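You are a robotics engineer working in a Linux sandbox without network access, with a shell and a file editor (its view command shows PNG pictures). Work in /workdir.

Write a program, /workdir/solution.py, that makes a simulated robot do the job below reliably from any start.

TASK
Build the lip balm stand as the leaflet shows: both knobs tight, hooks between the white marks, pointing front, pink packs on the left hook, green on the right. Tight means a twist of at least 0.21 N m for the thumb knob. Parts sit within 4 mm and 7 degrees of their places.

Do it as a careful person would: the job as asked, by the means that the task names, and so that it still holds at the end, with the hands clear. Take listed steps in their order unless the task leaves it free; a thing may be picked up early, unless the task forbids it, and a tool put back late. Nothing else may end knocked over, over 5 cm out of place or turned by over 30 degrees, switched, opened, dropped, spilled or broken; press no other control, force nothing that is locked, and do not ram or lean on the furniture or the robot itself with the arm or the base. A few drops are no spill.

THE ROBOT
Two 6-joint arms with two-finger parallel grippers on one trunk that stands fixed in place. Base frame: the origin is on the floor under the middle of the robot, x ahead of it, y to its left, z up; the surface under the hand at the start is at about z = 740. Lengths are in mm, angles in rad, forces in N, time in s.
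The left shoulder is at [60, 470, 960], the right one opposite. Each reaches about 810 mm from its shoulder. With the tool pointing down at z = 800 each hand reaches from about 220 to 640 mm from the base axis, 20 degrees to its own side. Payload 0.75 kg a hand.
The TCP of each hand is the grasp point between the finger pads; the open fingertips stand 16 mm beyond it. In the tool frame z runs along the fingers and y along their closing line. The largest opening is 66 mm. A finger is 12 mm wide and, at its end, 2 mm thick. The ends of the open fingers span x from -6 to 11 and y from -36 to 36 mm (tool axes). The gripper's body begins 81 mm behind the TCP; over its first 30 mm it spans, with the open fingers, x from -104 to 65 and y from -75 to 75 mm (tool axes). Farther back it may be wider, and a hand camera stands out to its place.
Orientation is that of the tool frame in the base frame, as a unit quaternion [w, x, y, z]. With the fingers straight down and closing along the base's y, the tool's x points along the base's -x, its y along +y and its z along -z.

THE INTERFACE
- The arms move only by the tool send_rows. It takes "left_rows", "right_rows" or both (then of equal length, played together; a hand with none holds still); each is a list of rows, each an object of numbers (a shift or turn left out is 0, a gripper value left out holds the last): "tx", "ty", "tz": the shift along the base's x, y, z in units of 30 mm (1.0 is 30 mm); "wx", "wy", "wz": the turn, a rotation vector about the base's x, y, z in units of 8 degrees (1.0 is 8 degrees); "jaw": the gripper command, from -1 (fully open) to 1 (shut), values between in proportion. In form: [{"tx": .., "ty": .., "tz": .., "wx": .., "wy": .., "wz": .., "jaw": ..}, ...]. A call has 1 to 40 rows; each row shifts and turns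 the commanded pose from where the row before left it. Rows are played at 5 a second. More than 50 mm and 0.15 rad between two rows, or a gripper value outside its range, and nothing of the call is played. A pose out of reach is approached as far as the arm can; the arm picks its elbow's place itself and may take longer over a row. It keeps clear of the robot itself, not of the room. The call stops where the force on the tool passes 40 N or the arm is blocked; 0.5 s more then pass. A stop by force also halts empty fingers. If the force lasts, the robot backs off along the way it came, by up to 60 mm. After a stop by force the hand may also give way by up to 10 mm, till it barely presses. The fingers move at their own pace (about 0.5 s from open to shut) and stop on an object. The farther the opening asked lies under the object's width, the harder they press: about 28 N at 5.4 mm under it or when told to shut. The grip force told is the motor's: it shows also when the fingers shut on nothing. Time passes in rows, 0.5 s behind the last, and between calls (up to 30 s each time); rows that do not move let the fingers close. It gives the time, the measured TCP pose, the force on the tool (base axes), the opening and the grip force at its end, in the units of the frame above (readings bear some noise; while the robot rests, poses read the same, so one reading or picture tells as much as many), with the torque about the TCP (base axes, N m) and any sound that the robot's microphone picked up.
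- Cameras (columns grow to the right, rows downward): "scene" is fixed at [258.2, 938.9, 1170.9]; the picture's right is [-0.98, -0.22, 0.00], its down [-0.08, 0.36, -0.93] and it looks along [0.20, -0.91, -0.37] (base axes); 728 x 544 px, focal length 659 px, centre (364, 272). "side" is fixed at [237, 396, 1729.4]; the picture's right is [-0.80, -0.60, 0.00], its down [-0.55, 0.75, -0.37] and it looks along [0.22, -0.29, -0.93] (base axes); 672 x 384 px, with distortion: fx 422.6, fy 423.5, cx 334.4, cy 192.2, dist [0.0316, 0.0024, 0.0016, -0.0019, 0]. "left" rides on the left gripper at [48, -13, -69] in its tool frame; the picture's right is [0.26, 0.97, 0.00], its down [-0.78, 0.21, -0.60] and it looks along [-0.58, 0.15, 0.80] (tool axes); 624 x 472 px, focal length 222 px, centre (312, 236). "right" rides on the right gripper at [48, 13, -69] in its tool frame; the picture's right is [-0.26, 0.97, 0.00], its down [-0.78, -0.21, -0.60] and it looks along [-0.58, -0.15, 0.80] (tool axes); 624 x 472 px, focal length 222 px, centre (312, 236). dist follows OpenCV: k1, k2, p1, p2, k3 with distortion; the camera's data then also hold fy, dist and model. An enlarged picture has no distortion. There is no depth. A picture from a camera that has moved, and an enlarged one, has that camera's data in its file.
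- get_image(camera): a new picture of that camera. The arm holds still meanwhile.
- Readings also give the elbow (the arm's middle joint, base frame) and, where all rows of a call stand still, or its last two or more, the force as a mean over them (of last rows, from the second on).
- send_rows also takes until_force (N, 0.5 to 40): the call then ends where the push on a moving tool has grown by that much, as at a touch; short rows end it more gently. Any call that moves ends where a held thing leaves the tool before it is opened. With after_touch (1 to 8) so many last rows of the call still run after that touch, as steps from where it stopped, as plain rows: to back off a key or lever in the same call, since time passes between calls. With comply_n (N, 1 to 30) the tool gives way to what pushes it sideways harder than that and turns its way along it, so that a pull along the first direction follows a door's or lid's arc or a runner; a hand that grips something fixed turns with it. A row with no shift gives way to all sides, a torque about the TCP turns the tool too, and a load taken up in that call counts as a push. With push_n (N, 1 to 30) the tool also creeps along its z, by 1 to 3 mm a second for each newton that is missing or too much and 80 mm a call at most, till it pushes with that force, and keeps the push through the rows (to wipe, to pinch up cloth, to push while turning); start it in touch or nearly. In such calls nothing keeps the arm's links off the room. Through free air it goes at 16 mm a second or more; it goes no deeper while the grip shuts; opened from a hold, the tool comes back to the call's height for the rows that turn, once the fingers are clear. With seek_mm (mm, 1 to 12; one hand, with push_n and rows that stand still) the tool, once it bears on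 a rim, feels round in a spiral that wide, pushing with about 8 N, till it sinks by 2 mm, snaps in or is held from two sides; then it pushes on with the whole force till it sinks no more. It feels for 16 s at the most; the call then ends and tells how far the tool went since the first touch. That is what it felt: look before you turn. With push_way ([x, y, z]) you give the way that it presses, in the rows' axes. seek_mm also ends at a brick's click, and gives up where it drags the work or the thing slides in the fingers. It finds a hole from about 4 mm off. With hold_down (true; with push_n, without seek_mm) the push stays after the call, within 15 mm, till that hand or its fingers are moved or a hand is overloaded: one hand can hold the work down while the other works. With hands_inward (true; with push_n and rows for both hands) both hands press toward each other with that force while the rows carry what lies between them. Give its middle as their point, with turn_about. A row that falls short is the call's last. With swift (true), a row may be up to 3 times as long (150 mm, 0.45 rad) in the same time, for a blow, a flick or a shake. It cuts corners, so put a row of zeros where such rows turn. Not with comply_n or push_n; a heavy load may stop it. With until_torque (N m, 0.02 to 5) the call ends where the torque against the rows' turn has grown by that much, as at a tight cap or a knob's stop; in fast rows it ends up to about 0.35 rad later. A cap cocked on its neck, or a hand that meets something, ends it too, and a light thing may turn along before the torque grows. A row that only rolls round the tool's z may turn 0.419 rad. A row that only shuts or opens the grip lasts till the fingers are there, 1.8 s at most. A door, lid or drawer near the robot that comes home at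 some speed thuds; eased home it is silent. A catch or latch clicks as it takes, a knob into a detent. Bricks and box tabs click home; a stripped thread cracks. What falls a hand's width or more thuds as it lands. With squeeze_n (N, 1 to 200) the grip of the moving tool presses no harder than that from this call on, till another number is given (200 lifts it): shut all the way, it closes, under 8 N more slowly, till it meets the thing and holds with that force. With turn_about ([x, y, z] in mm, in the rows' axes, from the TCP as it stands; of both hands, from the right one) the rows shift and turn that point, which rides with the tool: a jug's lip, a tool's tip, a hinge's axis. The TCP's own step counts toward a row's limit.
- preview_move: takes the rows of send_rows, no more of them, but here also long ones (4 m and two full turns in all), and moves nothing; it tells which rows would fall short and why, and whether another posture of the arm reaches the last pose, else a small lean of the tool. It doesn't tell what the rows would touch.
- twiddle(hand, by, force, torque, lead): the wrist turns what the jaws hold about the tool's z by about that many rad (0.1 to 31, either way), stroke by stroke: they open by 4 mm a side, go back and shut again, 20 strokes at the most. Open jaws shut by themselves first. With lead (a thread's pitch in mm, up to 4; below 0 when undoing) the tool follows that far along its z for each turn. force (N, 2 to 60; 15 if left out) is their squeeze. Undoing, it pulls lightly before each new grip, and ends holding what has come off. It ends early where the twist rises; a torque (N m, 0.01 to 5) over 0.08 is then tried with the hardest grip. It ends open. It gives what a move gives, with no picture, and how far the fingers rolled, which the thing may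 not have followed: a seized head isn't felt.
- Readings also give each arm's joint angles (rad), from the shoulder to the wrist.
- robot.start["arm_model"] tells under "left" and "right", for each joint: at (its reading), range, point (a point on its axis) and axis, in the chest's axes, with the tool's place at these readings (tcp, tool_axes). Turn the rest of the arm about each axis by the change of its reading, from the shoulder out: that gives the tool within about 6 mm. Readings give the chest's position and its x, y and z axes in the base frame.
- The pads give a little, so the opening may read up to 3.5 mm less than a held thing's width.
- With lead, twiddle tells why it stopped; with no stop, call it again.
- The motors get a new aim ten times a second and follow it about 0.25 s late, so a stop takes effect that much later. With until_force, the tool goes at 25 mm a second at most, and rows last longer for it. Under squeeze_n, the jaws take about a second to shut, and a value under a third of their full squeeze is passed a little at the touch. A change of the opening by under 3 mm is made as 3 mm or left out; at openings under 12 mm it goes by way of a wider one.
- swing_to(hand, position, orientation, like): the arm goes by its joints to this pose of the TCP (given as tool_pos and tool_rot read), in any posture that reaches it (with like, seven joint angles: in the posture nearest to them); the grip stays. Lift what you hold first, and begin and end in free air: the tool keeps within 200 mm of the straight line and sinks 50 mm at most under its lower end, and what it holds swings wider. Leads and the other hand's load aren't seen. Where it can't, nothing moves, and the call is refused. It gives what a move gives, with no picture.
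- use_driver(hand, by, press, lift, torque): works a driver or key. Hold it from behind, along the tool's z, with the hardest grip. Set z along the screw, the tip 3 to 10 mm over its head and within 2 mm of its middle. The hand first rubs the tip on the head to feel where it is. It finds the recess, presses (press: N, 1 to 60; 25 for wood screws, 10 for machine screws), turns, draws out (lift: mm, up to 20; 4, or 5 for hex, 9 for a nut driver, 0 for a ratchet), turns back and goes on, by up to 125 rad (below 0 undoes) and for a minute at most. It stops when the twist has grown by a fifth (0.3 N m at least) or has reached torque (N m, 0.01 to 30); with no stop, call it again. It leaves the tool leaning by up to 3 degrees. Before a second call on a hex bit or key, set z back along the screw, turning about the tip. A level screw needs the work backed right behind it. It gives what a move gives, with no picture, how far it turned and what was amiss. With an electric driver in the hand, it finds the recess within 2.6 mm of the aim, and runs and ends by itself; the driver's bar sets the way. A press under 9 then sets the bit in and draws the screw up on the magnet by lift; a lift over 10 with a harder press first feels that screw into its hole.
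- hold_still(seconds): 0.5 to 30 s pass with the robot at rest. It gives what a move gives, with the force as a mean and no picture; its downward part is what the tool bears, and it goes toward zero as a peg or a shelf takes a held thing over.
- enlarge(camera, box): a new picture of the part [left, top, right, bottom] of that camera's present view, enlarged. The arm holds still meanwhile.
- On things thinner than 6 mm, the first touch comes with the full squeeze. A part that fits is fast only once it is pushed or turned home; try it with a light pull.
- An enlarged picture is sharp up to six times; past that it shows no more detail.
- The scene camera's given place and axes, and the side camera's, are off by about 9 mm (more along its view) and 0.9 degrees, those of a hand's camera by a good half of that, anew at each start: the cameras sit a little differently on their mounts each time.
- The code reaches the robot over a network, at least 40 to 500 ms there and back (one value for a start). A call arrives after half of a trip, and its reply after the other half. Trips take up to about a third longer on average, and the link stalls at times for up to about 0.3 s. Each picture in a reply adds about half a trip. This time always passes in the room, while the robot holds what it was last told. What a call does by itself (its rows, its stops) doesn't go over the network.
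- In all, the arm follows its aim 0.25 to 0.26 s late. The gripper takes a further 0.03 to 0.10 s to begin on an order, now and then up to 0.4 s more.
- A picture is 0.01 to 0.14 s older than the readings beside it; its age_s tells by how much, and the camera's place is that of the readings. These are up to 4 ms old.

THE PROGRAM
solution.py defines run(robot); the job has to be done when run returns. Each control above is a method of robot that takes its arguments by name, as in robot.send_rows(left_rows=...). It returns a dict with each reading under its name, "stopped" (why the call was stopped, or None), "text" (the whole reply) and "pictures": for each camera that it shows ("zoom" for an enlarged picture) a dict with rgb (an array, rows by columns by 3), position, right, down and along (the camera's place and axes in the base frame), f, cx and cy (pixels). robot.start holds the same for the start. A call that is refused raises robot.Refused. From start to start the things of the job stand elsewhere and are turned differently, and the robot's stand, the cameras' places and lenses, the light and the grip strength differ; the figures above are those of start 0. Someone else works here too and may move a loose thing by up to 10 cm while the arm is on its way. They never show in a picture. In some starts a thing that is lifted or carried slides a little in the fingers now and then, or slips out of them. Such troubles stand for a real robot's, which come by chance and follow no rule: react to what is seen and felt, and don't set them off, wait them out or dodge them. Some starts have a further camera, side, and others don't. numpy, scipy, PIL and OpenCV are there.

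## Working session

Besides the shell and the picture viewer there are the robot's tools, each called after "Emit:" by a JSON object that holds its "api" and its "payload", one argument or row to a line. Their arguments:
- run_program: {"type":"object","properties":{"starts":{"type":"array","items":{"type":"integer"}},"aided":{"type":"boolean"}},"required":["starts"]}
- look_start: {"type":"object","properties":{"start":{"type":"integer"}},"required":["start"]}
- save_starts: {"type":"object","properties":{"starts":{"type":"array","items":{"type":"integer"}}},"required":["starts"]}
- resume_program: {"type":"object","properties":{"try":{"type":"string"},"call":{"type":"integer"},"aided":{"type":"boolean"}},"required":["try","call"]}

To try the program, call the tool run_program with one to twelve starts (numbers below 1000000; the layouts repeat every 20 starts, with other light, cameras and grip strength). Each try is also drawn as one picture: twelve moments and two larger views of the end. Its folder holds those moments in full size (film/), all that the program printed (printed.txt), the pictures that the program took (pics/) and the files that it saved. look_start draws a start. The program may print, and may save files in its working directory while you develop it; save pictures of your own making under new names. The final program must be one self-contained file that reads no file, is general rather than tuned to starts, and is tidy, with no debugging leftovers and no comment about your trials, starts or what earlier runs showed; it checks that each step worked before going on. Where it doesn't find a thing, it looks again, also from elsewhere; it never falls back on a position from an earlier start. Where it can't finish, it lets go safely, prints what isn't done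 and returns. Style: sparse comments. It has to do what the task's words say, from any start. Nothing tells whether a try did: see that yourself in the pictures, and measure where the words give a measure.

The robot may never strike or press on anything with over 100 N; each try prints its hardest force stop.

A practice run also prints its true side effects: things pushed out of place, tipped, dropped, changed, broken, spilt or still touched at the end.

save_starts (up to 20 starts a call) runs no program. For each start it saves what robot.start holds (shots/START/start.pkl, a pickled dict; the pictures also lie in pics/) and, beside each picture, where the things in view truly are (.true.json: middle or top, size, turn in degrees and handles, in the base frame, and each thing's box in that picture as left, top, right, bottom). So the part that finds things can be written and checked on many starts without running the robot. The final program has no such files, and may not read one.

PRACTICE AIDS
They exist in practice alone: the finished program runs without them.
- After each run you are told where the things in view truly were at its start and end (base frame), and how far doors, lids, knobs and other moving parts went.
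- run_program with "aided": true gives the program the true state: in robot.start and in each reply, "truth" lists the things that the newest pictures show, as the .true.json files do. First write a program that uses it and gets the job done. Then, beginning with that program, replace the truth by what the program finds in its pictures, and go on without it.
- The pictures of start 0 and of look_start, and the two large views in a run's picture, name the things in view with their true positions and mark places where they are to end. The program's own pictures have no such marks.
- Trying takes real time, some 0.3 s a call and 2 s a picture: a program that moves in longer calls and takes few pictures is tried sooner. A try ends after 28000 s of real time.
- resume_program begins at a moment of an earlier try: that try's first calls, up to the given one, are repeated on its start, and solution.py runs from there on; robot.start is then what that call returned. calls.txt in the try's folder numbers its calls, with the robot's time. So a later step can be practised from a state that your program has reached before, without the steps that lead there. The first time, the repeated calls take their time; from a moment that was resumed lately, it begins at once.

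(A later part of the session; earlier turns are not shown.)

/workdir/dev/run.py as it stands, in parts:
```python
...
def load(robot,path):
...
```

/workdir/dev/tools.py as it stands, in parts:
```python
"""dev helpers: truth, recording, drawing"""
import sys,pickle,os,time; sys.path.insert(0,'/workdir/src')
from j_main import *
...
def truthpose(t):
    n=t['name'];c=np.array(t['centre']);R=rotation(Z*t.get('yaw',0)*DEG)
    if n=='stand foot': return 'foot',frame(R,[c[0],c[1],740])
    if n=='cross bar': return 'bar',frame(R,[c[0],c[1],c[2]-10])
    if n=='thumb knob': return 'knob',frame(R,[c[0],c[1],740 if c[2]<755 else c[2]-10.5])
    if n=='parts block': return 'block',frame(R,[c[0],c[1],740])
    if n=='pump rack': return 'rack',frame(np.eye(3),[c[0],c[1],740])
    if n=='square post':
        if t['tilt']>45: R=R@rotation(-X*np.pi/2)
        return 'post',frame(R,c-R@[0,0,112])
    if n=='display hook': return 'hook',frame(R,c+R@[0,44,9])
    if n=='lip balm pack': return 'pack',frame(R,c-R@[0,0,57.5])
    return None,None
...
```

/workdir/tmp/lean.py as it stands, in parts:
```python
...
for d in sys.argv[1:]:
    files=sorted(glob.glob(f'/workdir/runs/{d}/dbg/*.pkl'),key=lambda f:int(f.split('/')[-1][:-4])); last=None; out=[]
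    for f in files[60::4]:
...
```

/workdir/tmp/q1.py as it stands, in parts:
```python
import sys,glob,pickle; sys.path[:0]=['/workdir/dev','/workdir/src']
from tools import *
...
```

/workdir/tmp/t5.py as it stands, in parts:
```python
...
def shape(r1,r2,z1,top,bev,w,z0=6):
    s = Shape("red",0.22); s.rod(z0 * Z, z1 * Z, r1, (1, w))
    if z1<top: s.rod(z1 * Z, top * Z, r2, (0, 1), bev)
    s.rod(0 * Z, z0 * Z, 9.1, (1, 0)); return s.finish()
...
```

View /workdir/runs/048_start110/film.png

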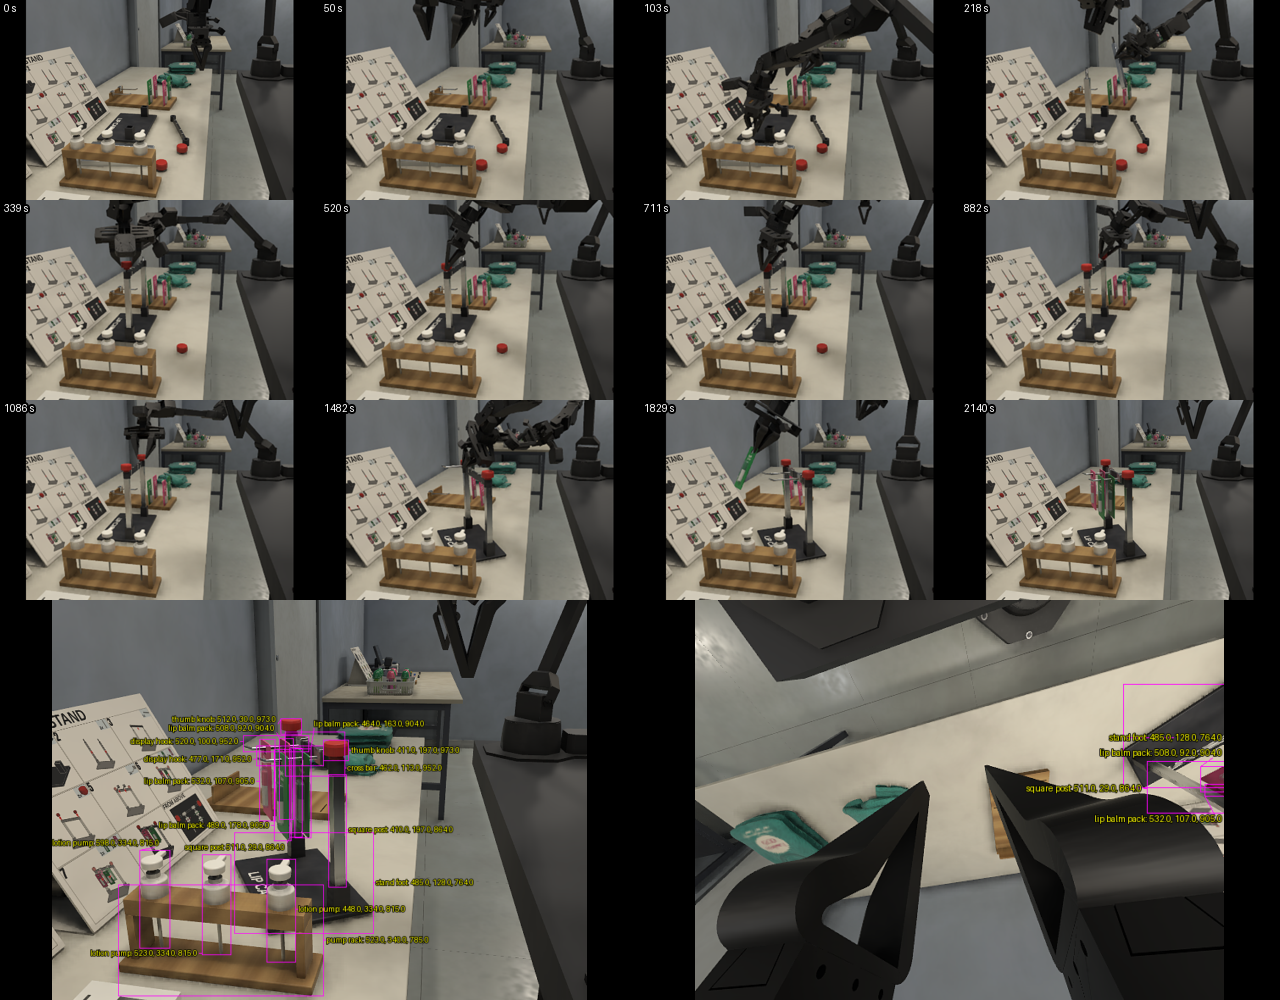

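```bash
cd /workdir; export OMP_NUM_THREADS=1; cat > tmp/kz.py <<'EOF'
import sys,glob,pickle; sys.path[:0]=['/workdir/dev','/workdir/src']
from tools import *
for d in sys.argv[1:]:
    files=sorted(glob.glob(f'/workdir/runs/{d}/dbg/*.pkl'),key=lambda f:int(f.split('/')[-1][:-4])); last=None; out=[]
    for f in files[60::2]:
        s=pickle.load(open(f,'rb')); T=s['truth'] or []
        K=sorted((t['centre'][1],t['centre'][2],round(t['yaw'])) for t in T if t['name']=='thumb knob' and t['centre'][2]>960)
        F=[round(t['yaw']) for t in T if t['name']=='stand foot']
        cur=[(int(z),y) for _,z,y in K]
        if K and cur!=last: out.append(f"{s['call']}:{cur}F{F}".replace(' ','')); last=cur
    print(d,' '.join(out))
EOF
python3 tmp/kz.py 047_start70; grep -h "DRAGGED" runs/047_start70/log.txt; grep -h SCORE runs/0[34]*_start*/log.txt | grep -o "knob[^|]*" | grep -o "23[0-9]\. *\]" | sort | uniq -c; for d in runs/0[34]*_start*; do grep -h SCORE $d/log.txt 2>/dev/null | grep -o "knob[^|]*" | grep -q "233\." && echo $d; done
python3 - <<'EOF'
import cv2,glob,numpy as np
T=[]
for s in range(100,112):
    im=cv2.imread(sorted(glob.glob(f'/workdir/runs/048_start{s}/film/*.png'))[-1]); h=cv2.cvtColor(im,cv2.COLOR_BGR2HSV)
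    m=((h[...,0]>155)&(h[...,0]<173)&(h[...,1]>90)&(h[...,2]>70)).astype(np.uint8)
    n,l,st,c=cv2.connectedComponentsWithStats(cv2.dilate(m,np.ones((7,7)))); k=1+st[1:,4].argmax(); x,y=c[k].astype(int)
    x=np.clip(x,110,im.shape[1]-110); y=np.clip(y+10,120,im.shape[0]-120)
    t=cv2.resize(im[y-120:y+120,x-110:x+110],(330,360),interpolation=cv2.INTER_CUBIC); cv2.putText(t,str(s),(5,20),0,.7,(0,255,255),2); T.append(t)
cv2.imwrite('/workdir/tmp/ends48.png',np.vstack([np.hstack(T[i:i+4]) for i in (0,4,8)]))
EOF
```

```text
047_start70 205:[(1020,24)]F[91] 208:[(1021,24)]F[91] 214:[(993,24)]F[91] 236:[(980,24)]F[91] 257:[(979,154)]F[91] 287:[(978,52)]F[91] 314:[(976,-51)]F[91] 327:[(975,77)]F[91] 348:[(974,88)]F[91] 363:[(973,-128)]F[91] 383:[(973,-174)]F[91] 400:[(973,140)]F[91] 417:[(973,93)]F[91] 435:[(973,48)]F[91] 465:[(972,6)]F[91] 477:[(972,2)]F[91] 501:[(1054,41),(972,2)]F[91] 516:[(1060,41),(972,2)]F[91] 519:[(1016,53),(972,2)]F[91] 526:[(991,52),(972,2)]F[91] 533:[(980,52),(972,2)]F[91] 553:[(979,-179),(972,2)]F[91] 571:[(978,-52),(972,1)]F[91] 584:[(978,76),(972,2)]F[91] 602:[(977,-156),(972,1)]F[91] 627:[(975,101),(972,2)]F[91] 644:[(974,115),(972,2)]F[91] 654:[(974,-2),(972,2)]F[91] 669:[(973,-94),(972,2)]F[91] 677:[(973,-148),(972,2)]F[91] 694:[(973,165),(972,3)]F[91] 730:[(973,75),(973,7)]F[96] 743:[(973,75),(972,8)]F[96] 769:[(973,48),(973,8)]F[97] 789:[(973,34),(973,8)]F[97] 808:[(973,33),(973,8)]F[97] 827:[(972,54),(972,29)]F[118] 847:[(972,77),(972,52)]F[141] 872:[(972,93),(972,68)]F[156] 1241:[(973,93),(973,68)]F[156]
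[827 t1277 c85] DRAGGED [544.7   2.2 740.3] 116.8
[847 t1313 c88] DRAGGED [478.4  11.1 740.8] 140.2
[872 t1353 c89] DRAGGED [459.8  83.2 741.1] 156.3
     92 232. ]
      4 232.]
      4 233. ]
runs/043_start45
runs/047_start70
```

View /workdir/tmp/ends48.png

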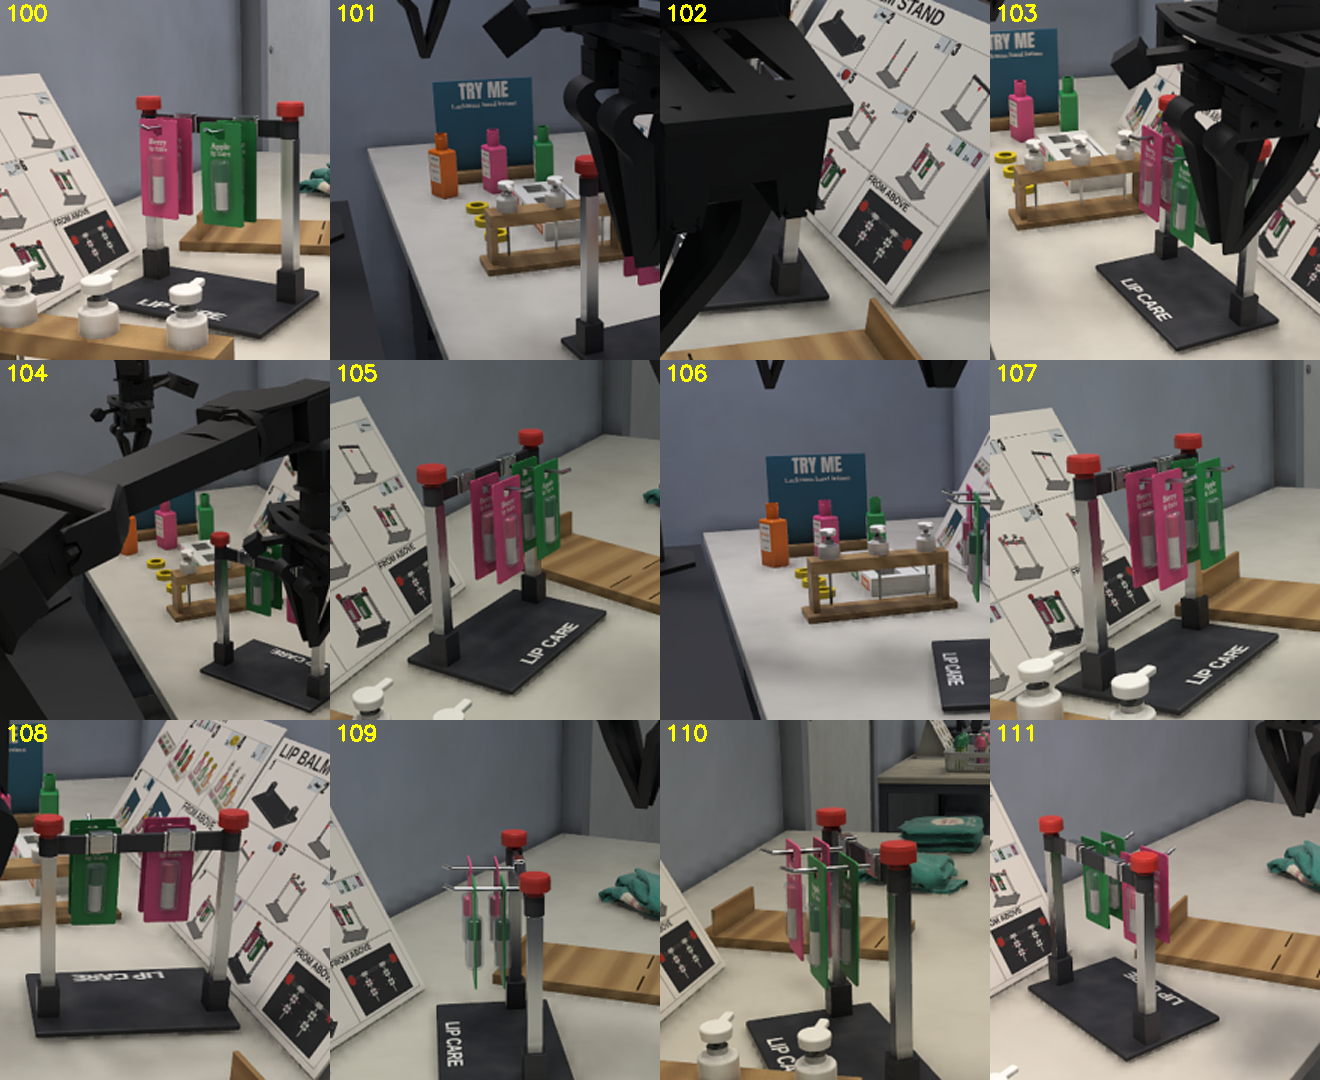

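```bash
cd /workdir; python3 - <<'EOF'
import cv2,glob,numpy as np
rows=[]
for s in (101,102,104,106):
    fs=sorted(glob.glob(f'/workdir/runs/048_start{s}/pics/*.png'),key=lambda f:int(f.split('/')[-1].split('_')[0]))
    T=[]
    for f in fs[-8::2]:
        t=cv2.resize(cv2.imread(f),(330,250),interpolation=cv2.INTER_AREA); cv2.putText(t,f"{s} {f.split('/')[-1][:-4]}",(5,20),0,.6,(0,255,255),2); T.append(t)
    rows.append(np.hstack(T)); print(s,len(fs),fs[-1].split('/')[-1])
cv2.imwrite('/workdir/tmp/ends48b.png',np.vstack(rows))
EOF
cat runs/048_start1*/printed.txt | sort | uniq -c; grep -il "slip\|left the tool\|thud" runs/048_start1*/calls.txt runs/048_start1*/printed.txt
```

```text
101 261 1076_zoom.png
102 282 1026_zoom.png
104 273 1027_zoom.png
106 281 1156_zoom.png
     12 The stand is built.
      1 Trying again: the hook doesn't go into its place
      1 Trying again: the hook isn't where it should be
      3 Trying again: the hook wasn't caught
      1 Trying again: the pink pack has shifted
      1 Trying again: the pink pack wasn't caught
      1 Trying again: the post wasn't caught
```

View /workdir/tmp/ends48b.png

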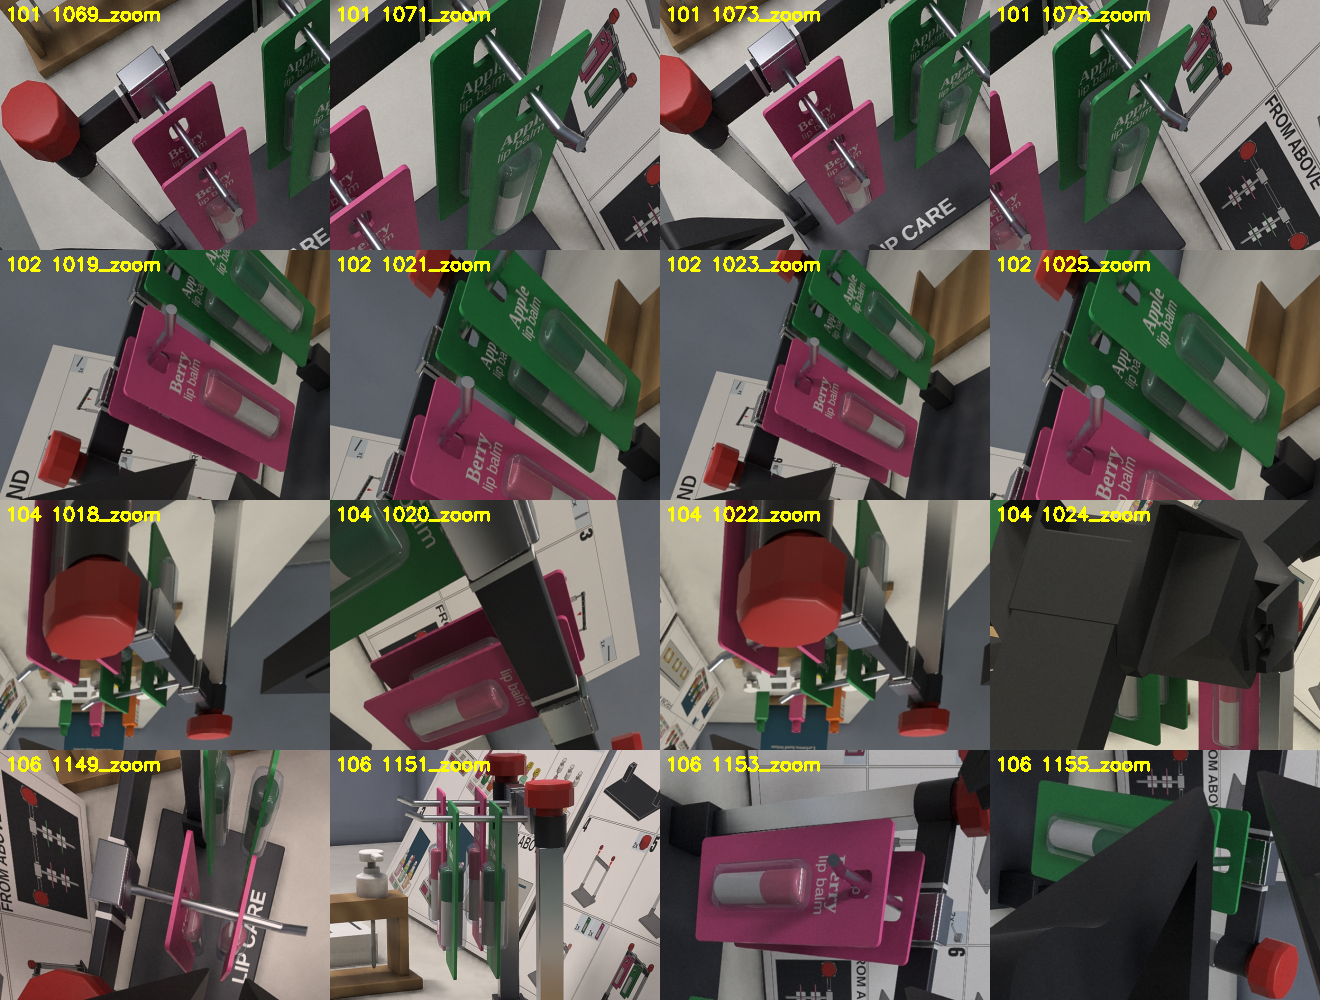

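```bash
cd /workdir; python3 - <<'EOF'
import cv2,glob,numpy as np
d='/workdir/runs/048_start110'
calls=[l.split() for l in open(d+'/calls.txt')]; shots=[c for c in calls if c[3] in('enlarge','get_image')]
fs=sorted(glob.glob(d+'/pics/*.png'),key=lambda f:int(f.split('/')[-1].split('_')[0])); fs=[f for f in fs if not f.split('/')[-1].startswith('000')]
print(len(shots),len(fs))
sel=[(float(c[1]),f) for c,f in zip(shots[::-1],fs[::-1]) if 1440<float(c[1])<1760][::-1]; print(len(sel))
T=[]
for k in np.linspace(0,len(sel)-1,30).astype(int):
    t=cv2.resize(cv2.imread(sel[k][1]),(250,190),interpolation=cv2.INTER_AREA); cv2.putText(t,f"{sel[k][0]:.0f}s",(5,18),0,.55,(0,255,255),2); T.append(t)
cv2.imwrite('/workdir/tmp/h110.png',np.vstack([np.hstack(T[i:i+6]) for i in range(0,30,6)]))
EOF
```

```text
350 350
70
```

View /workdir/tmp/h110.png

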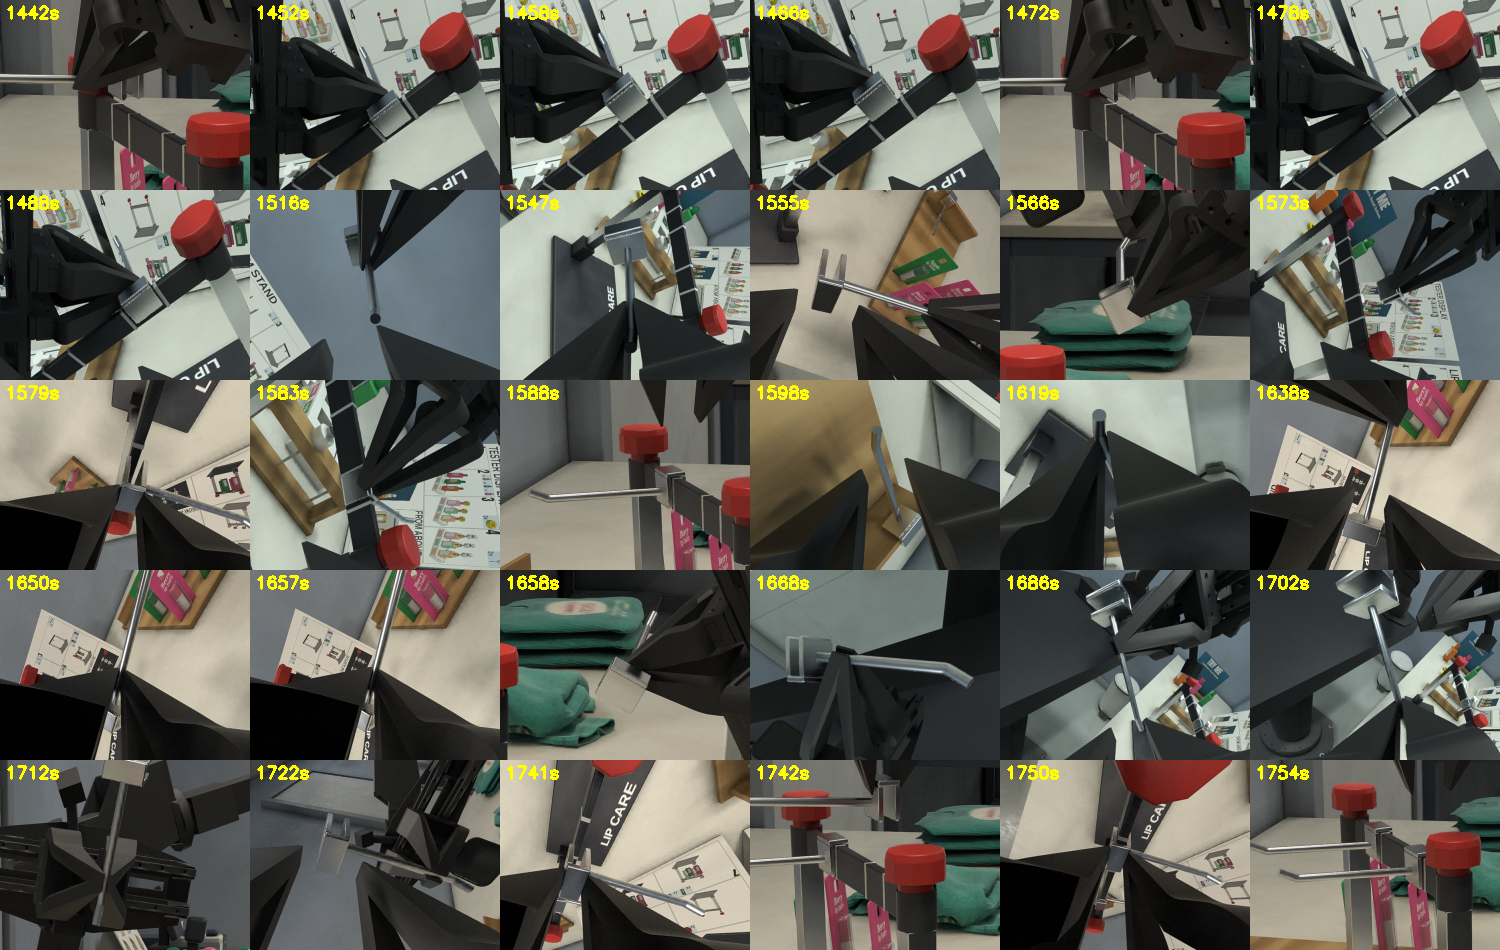

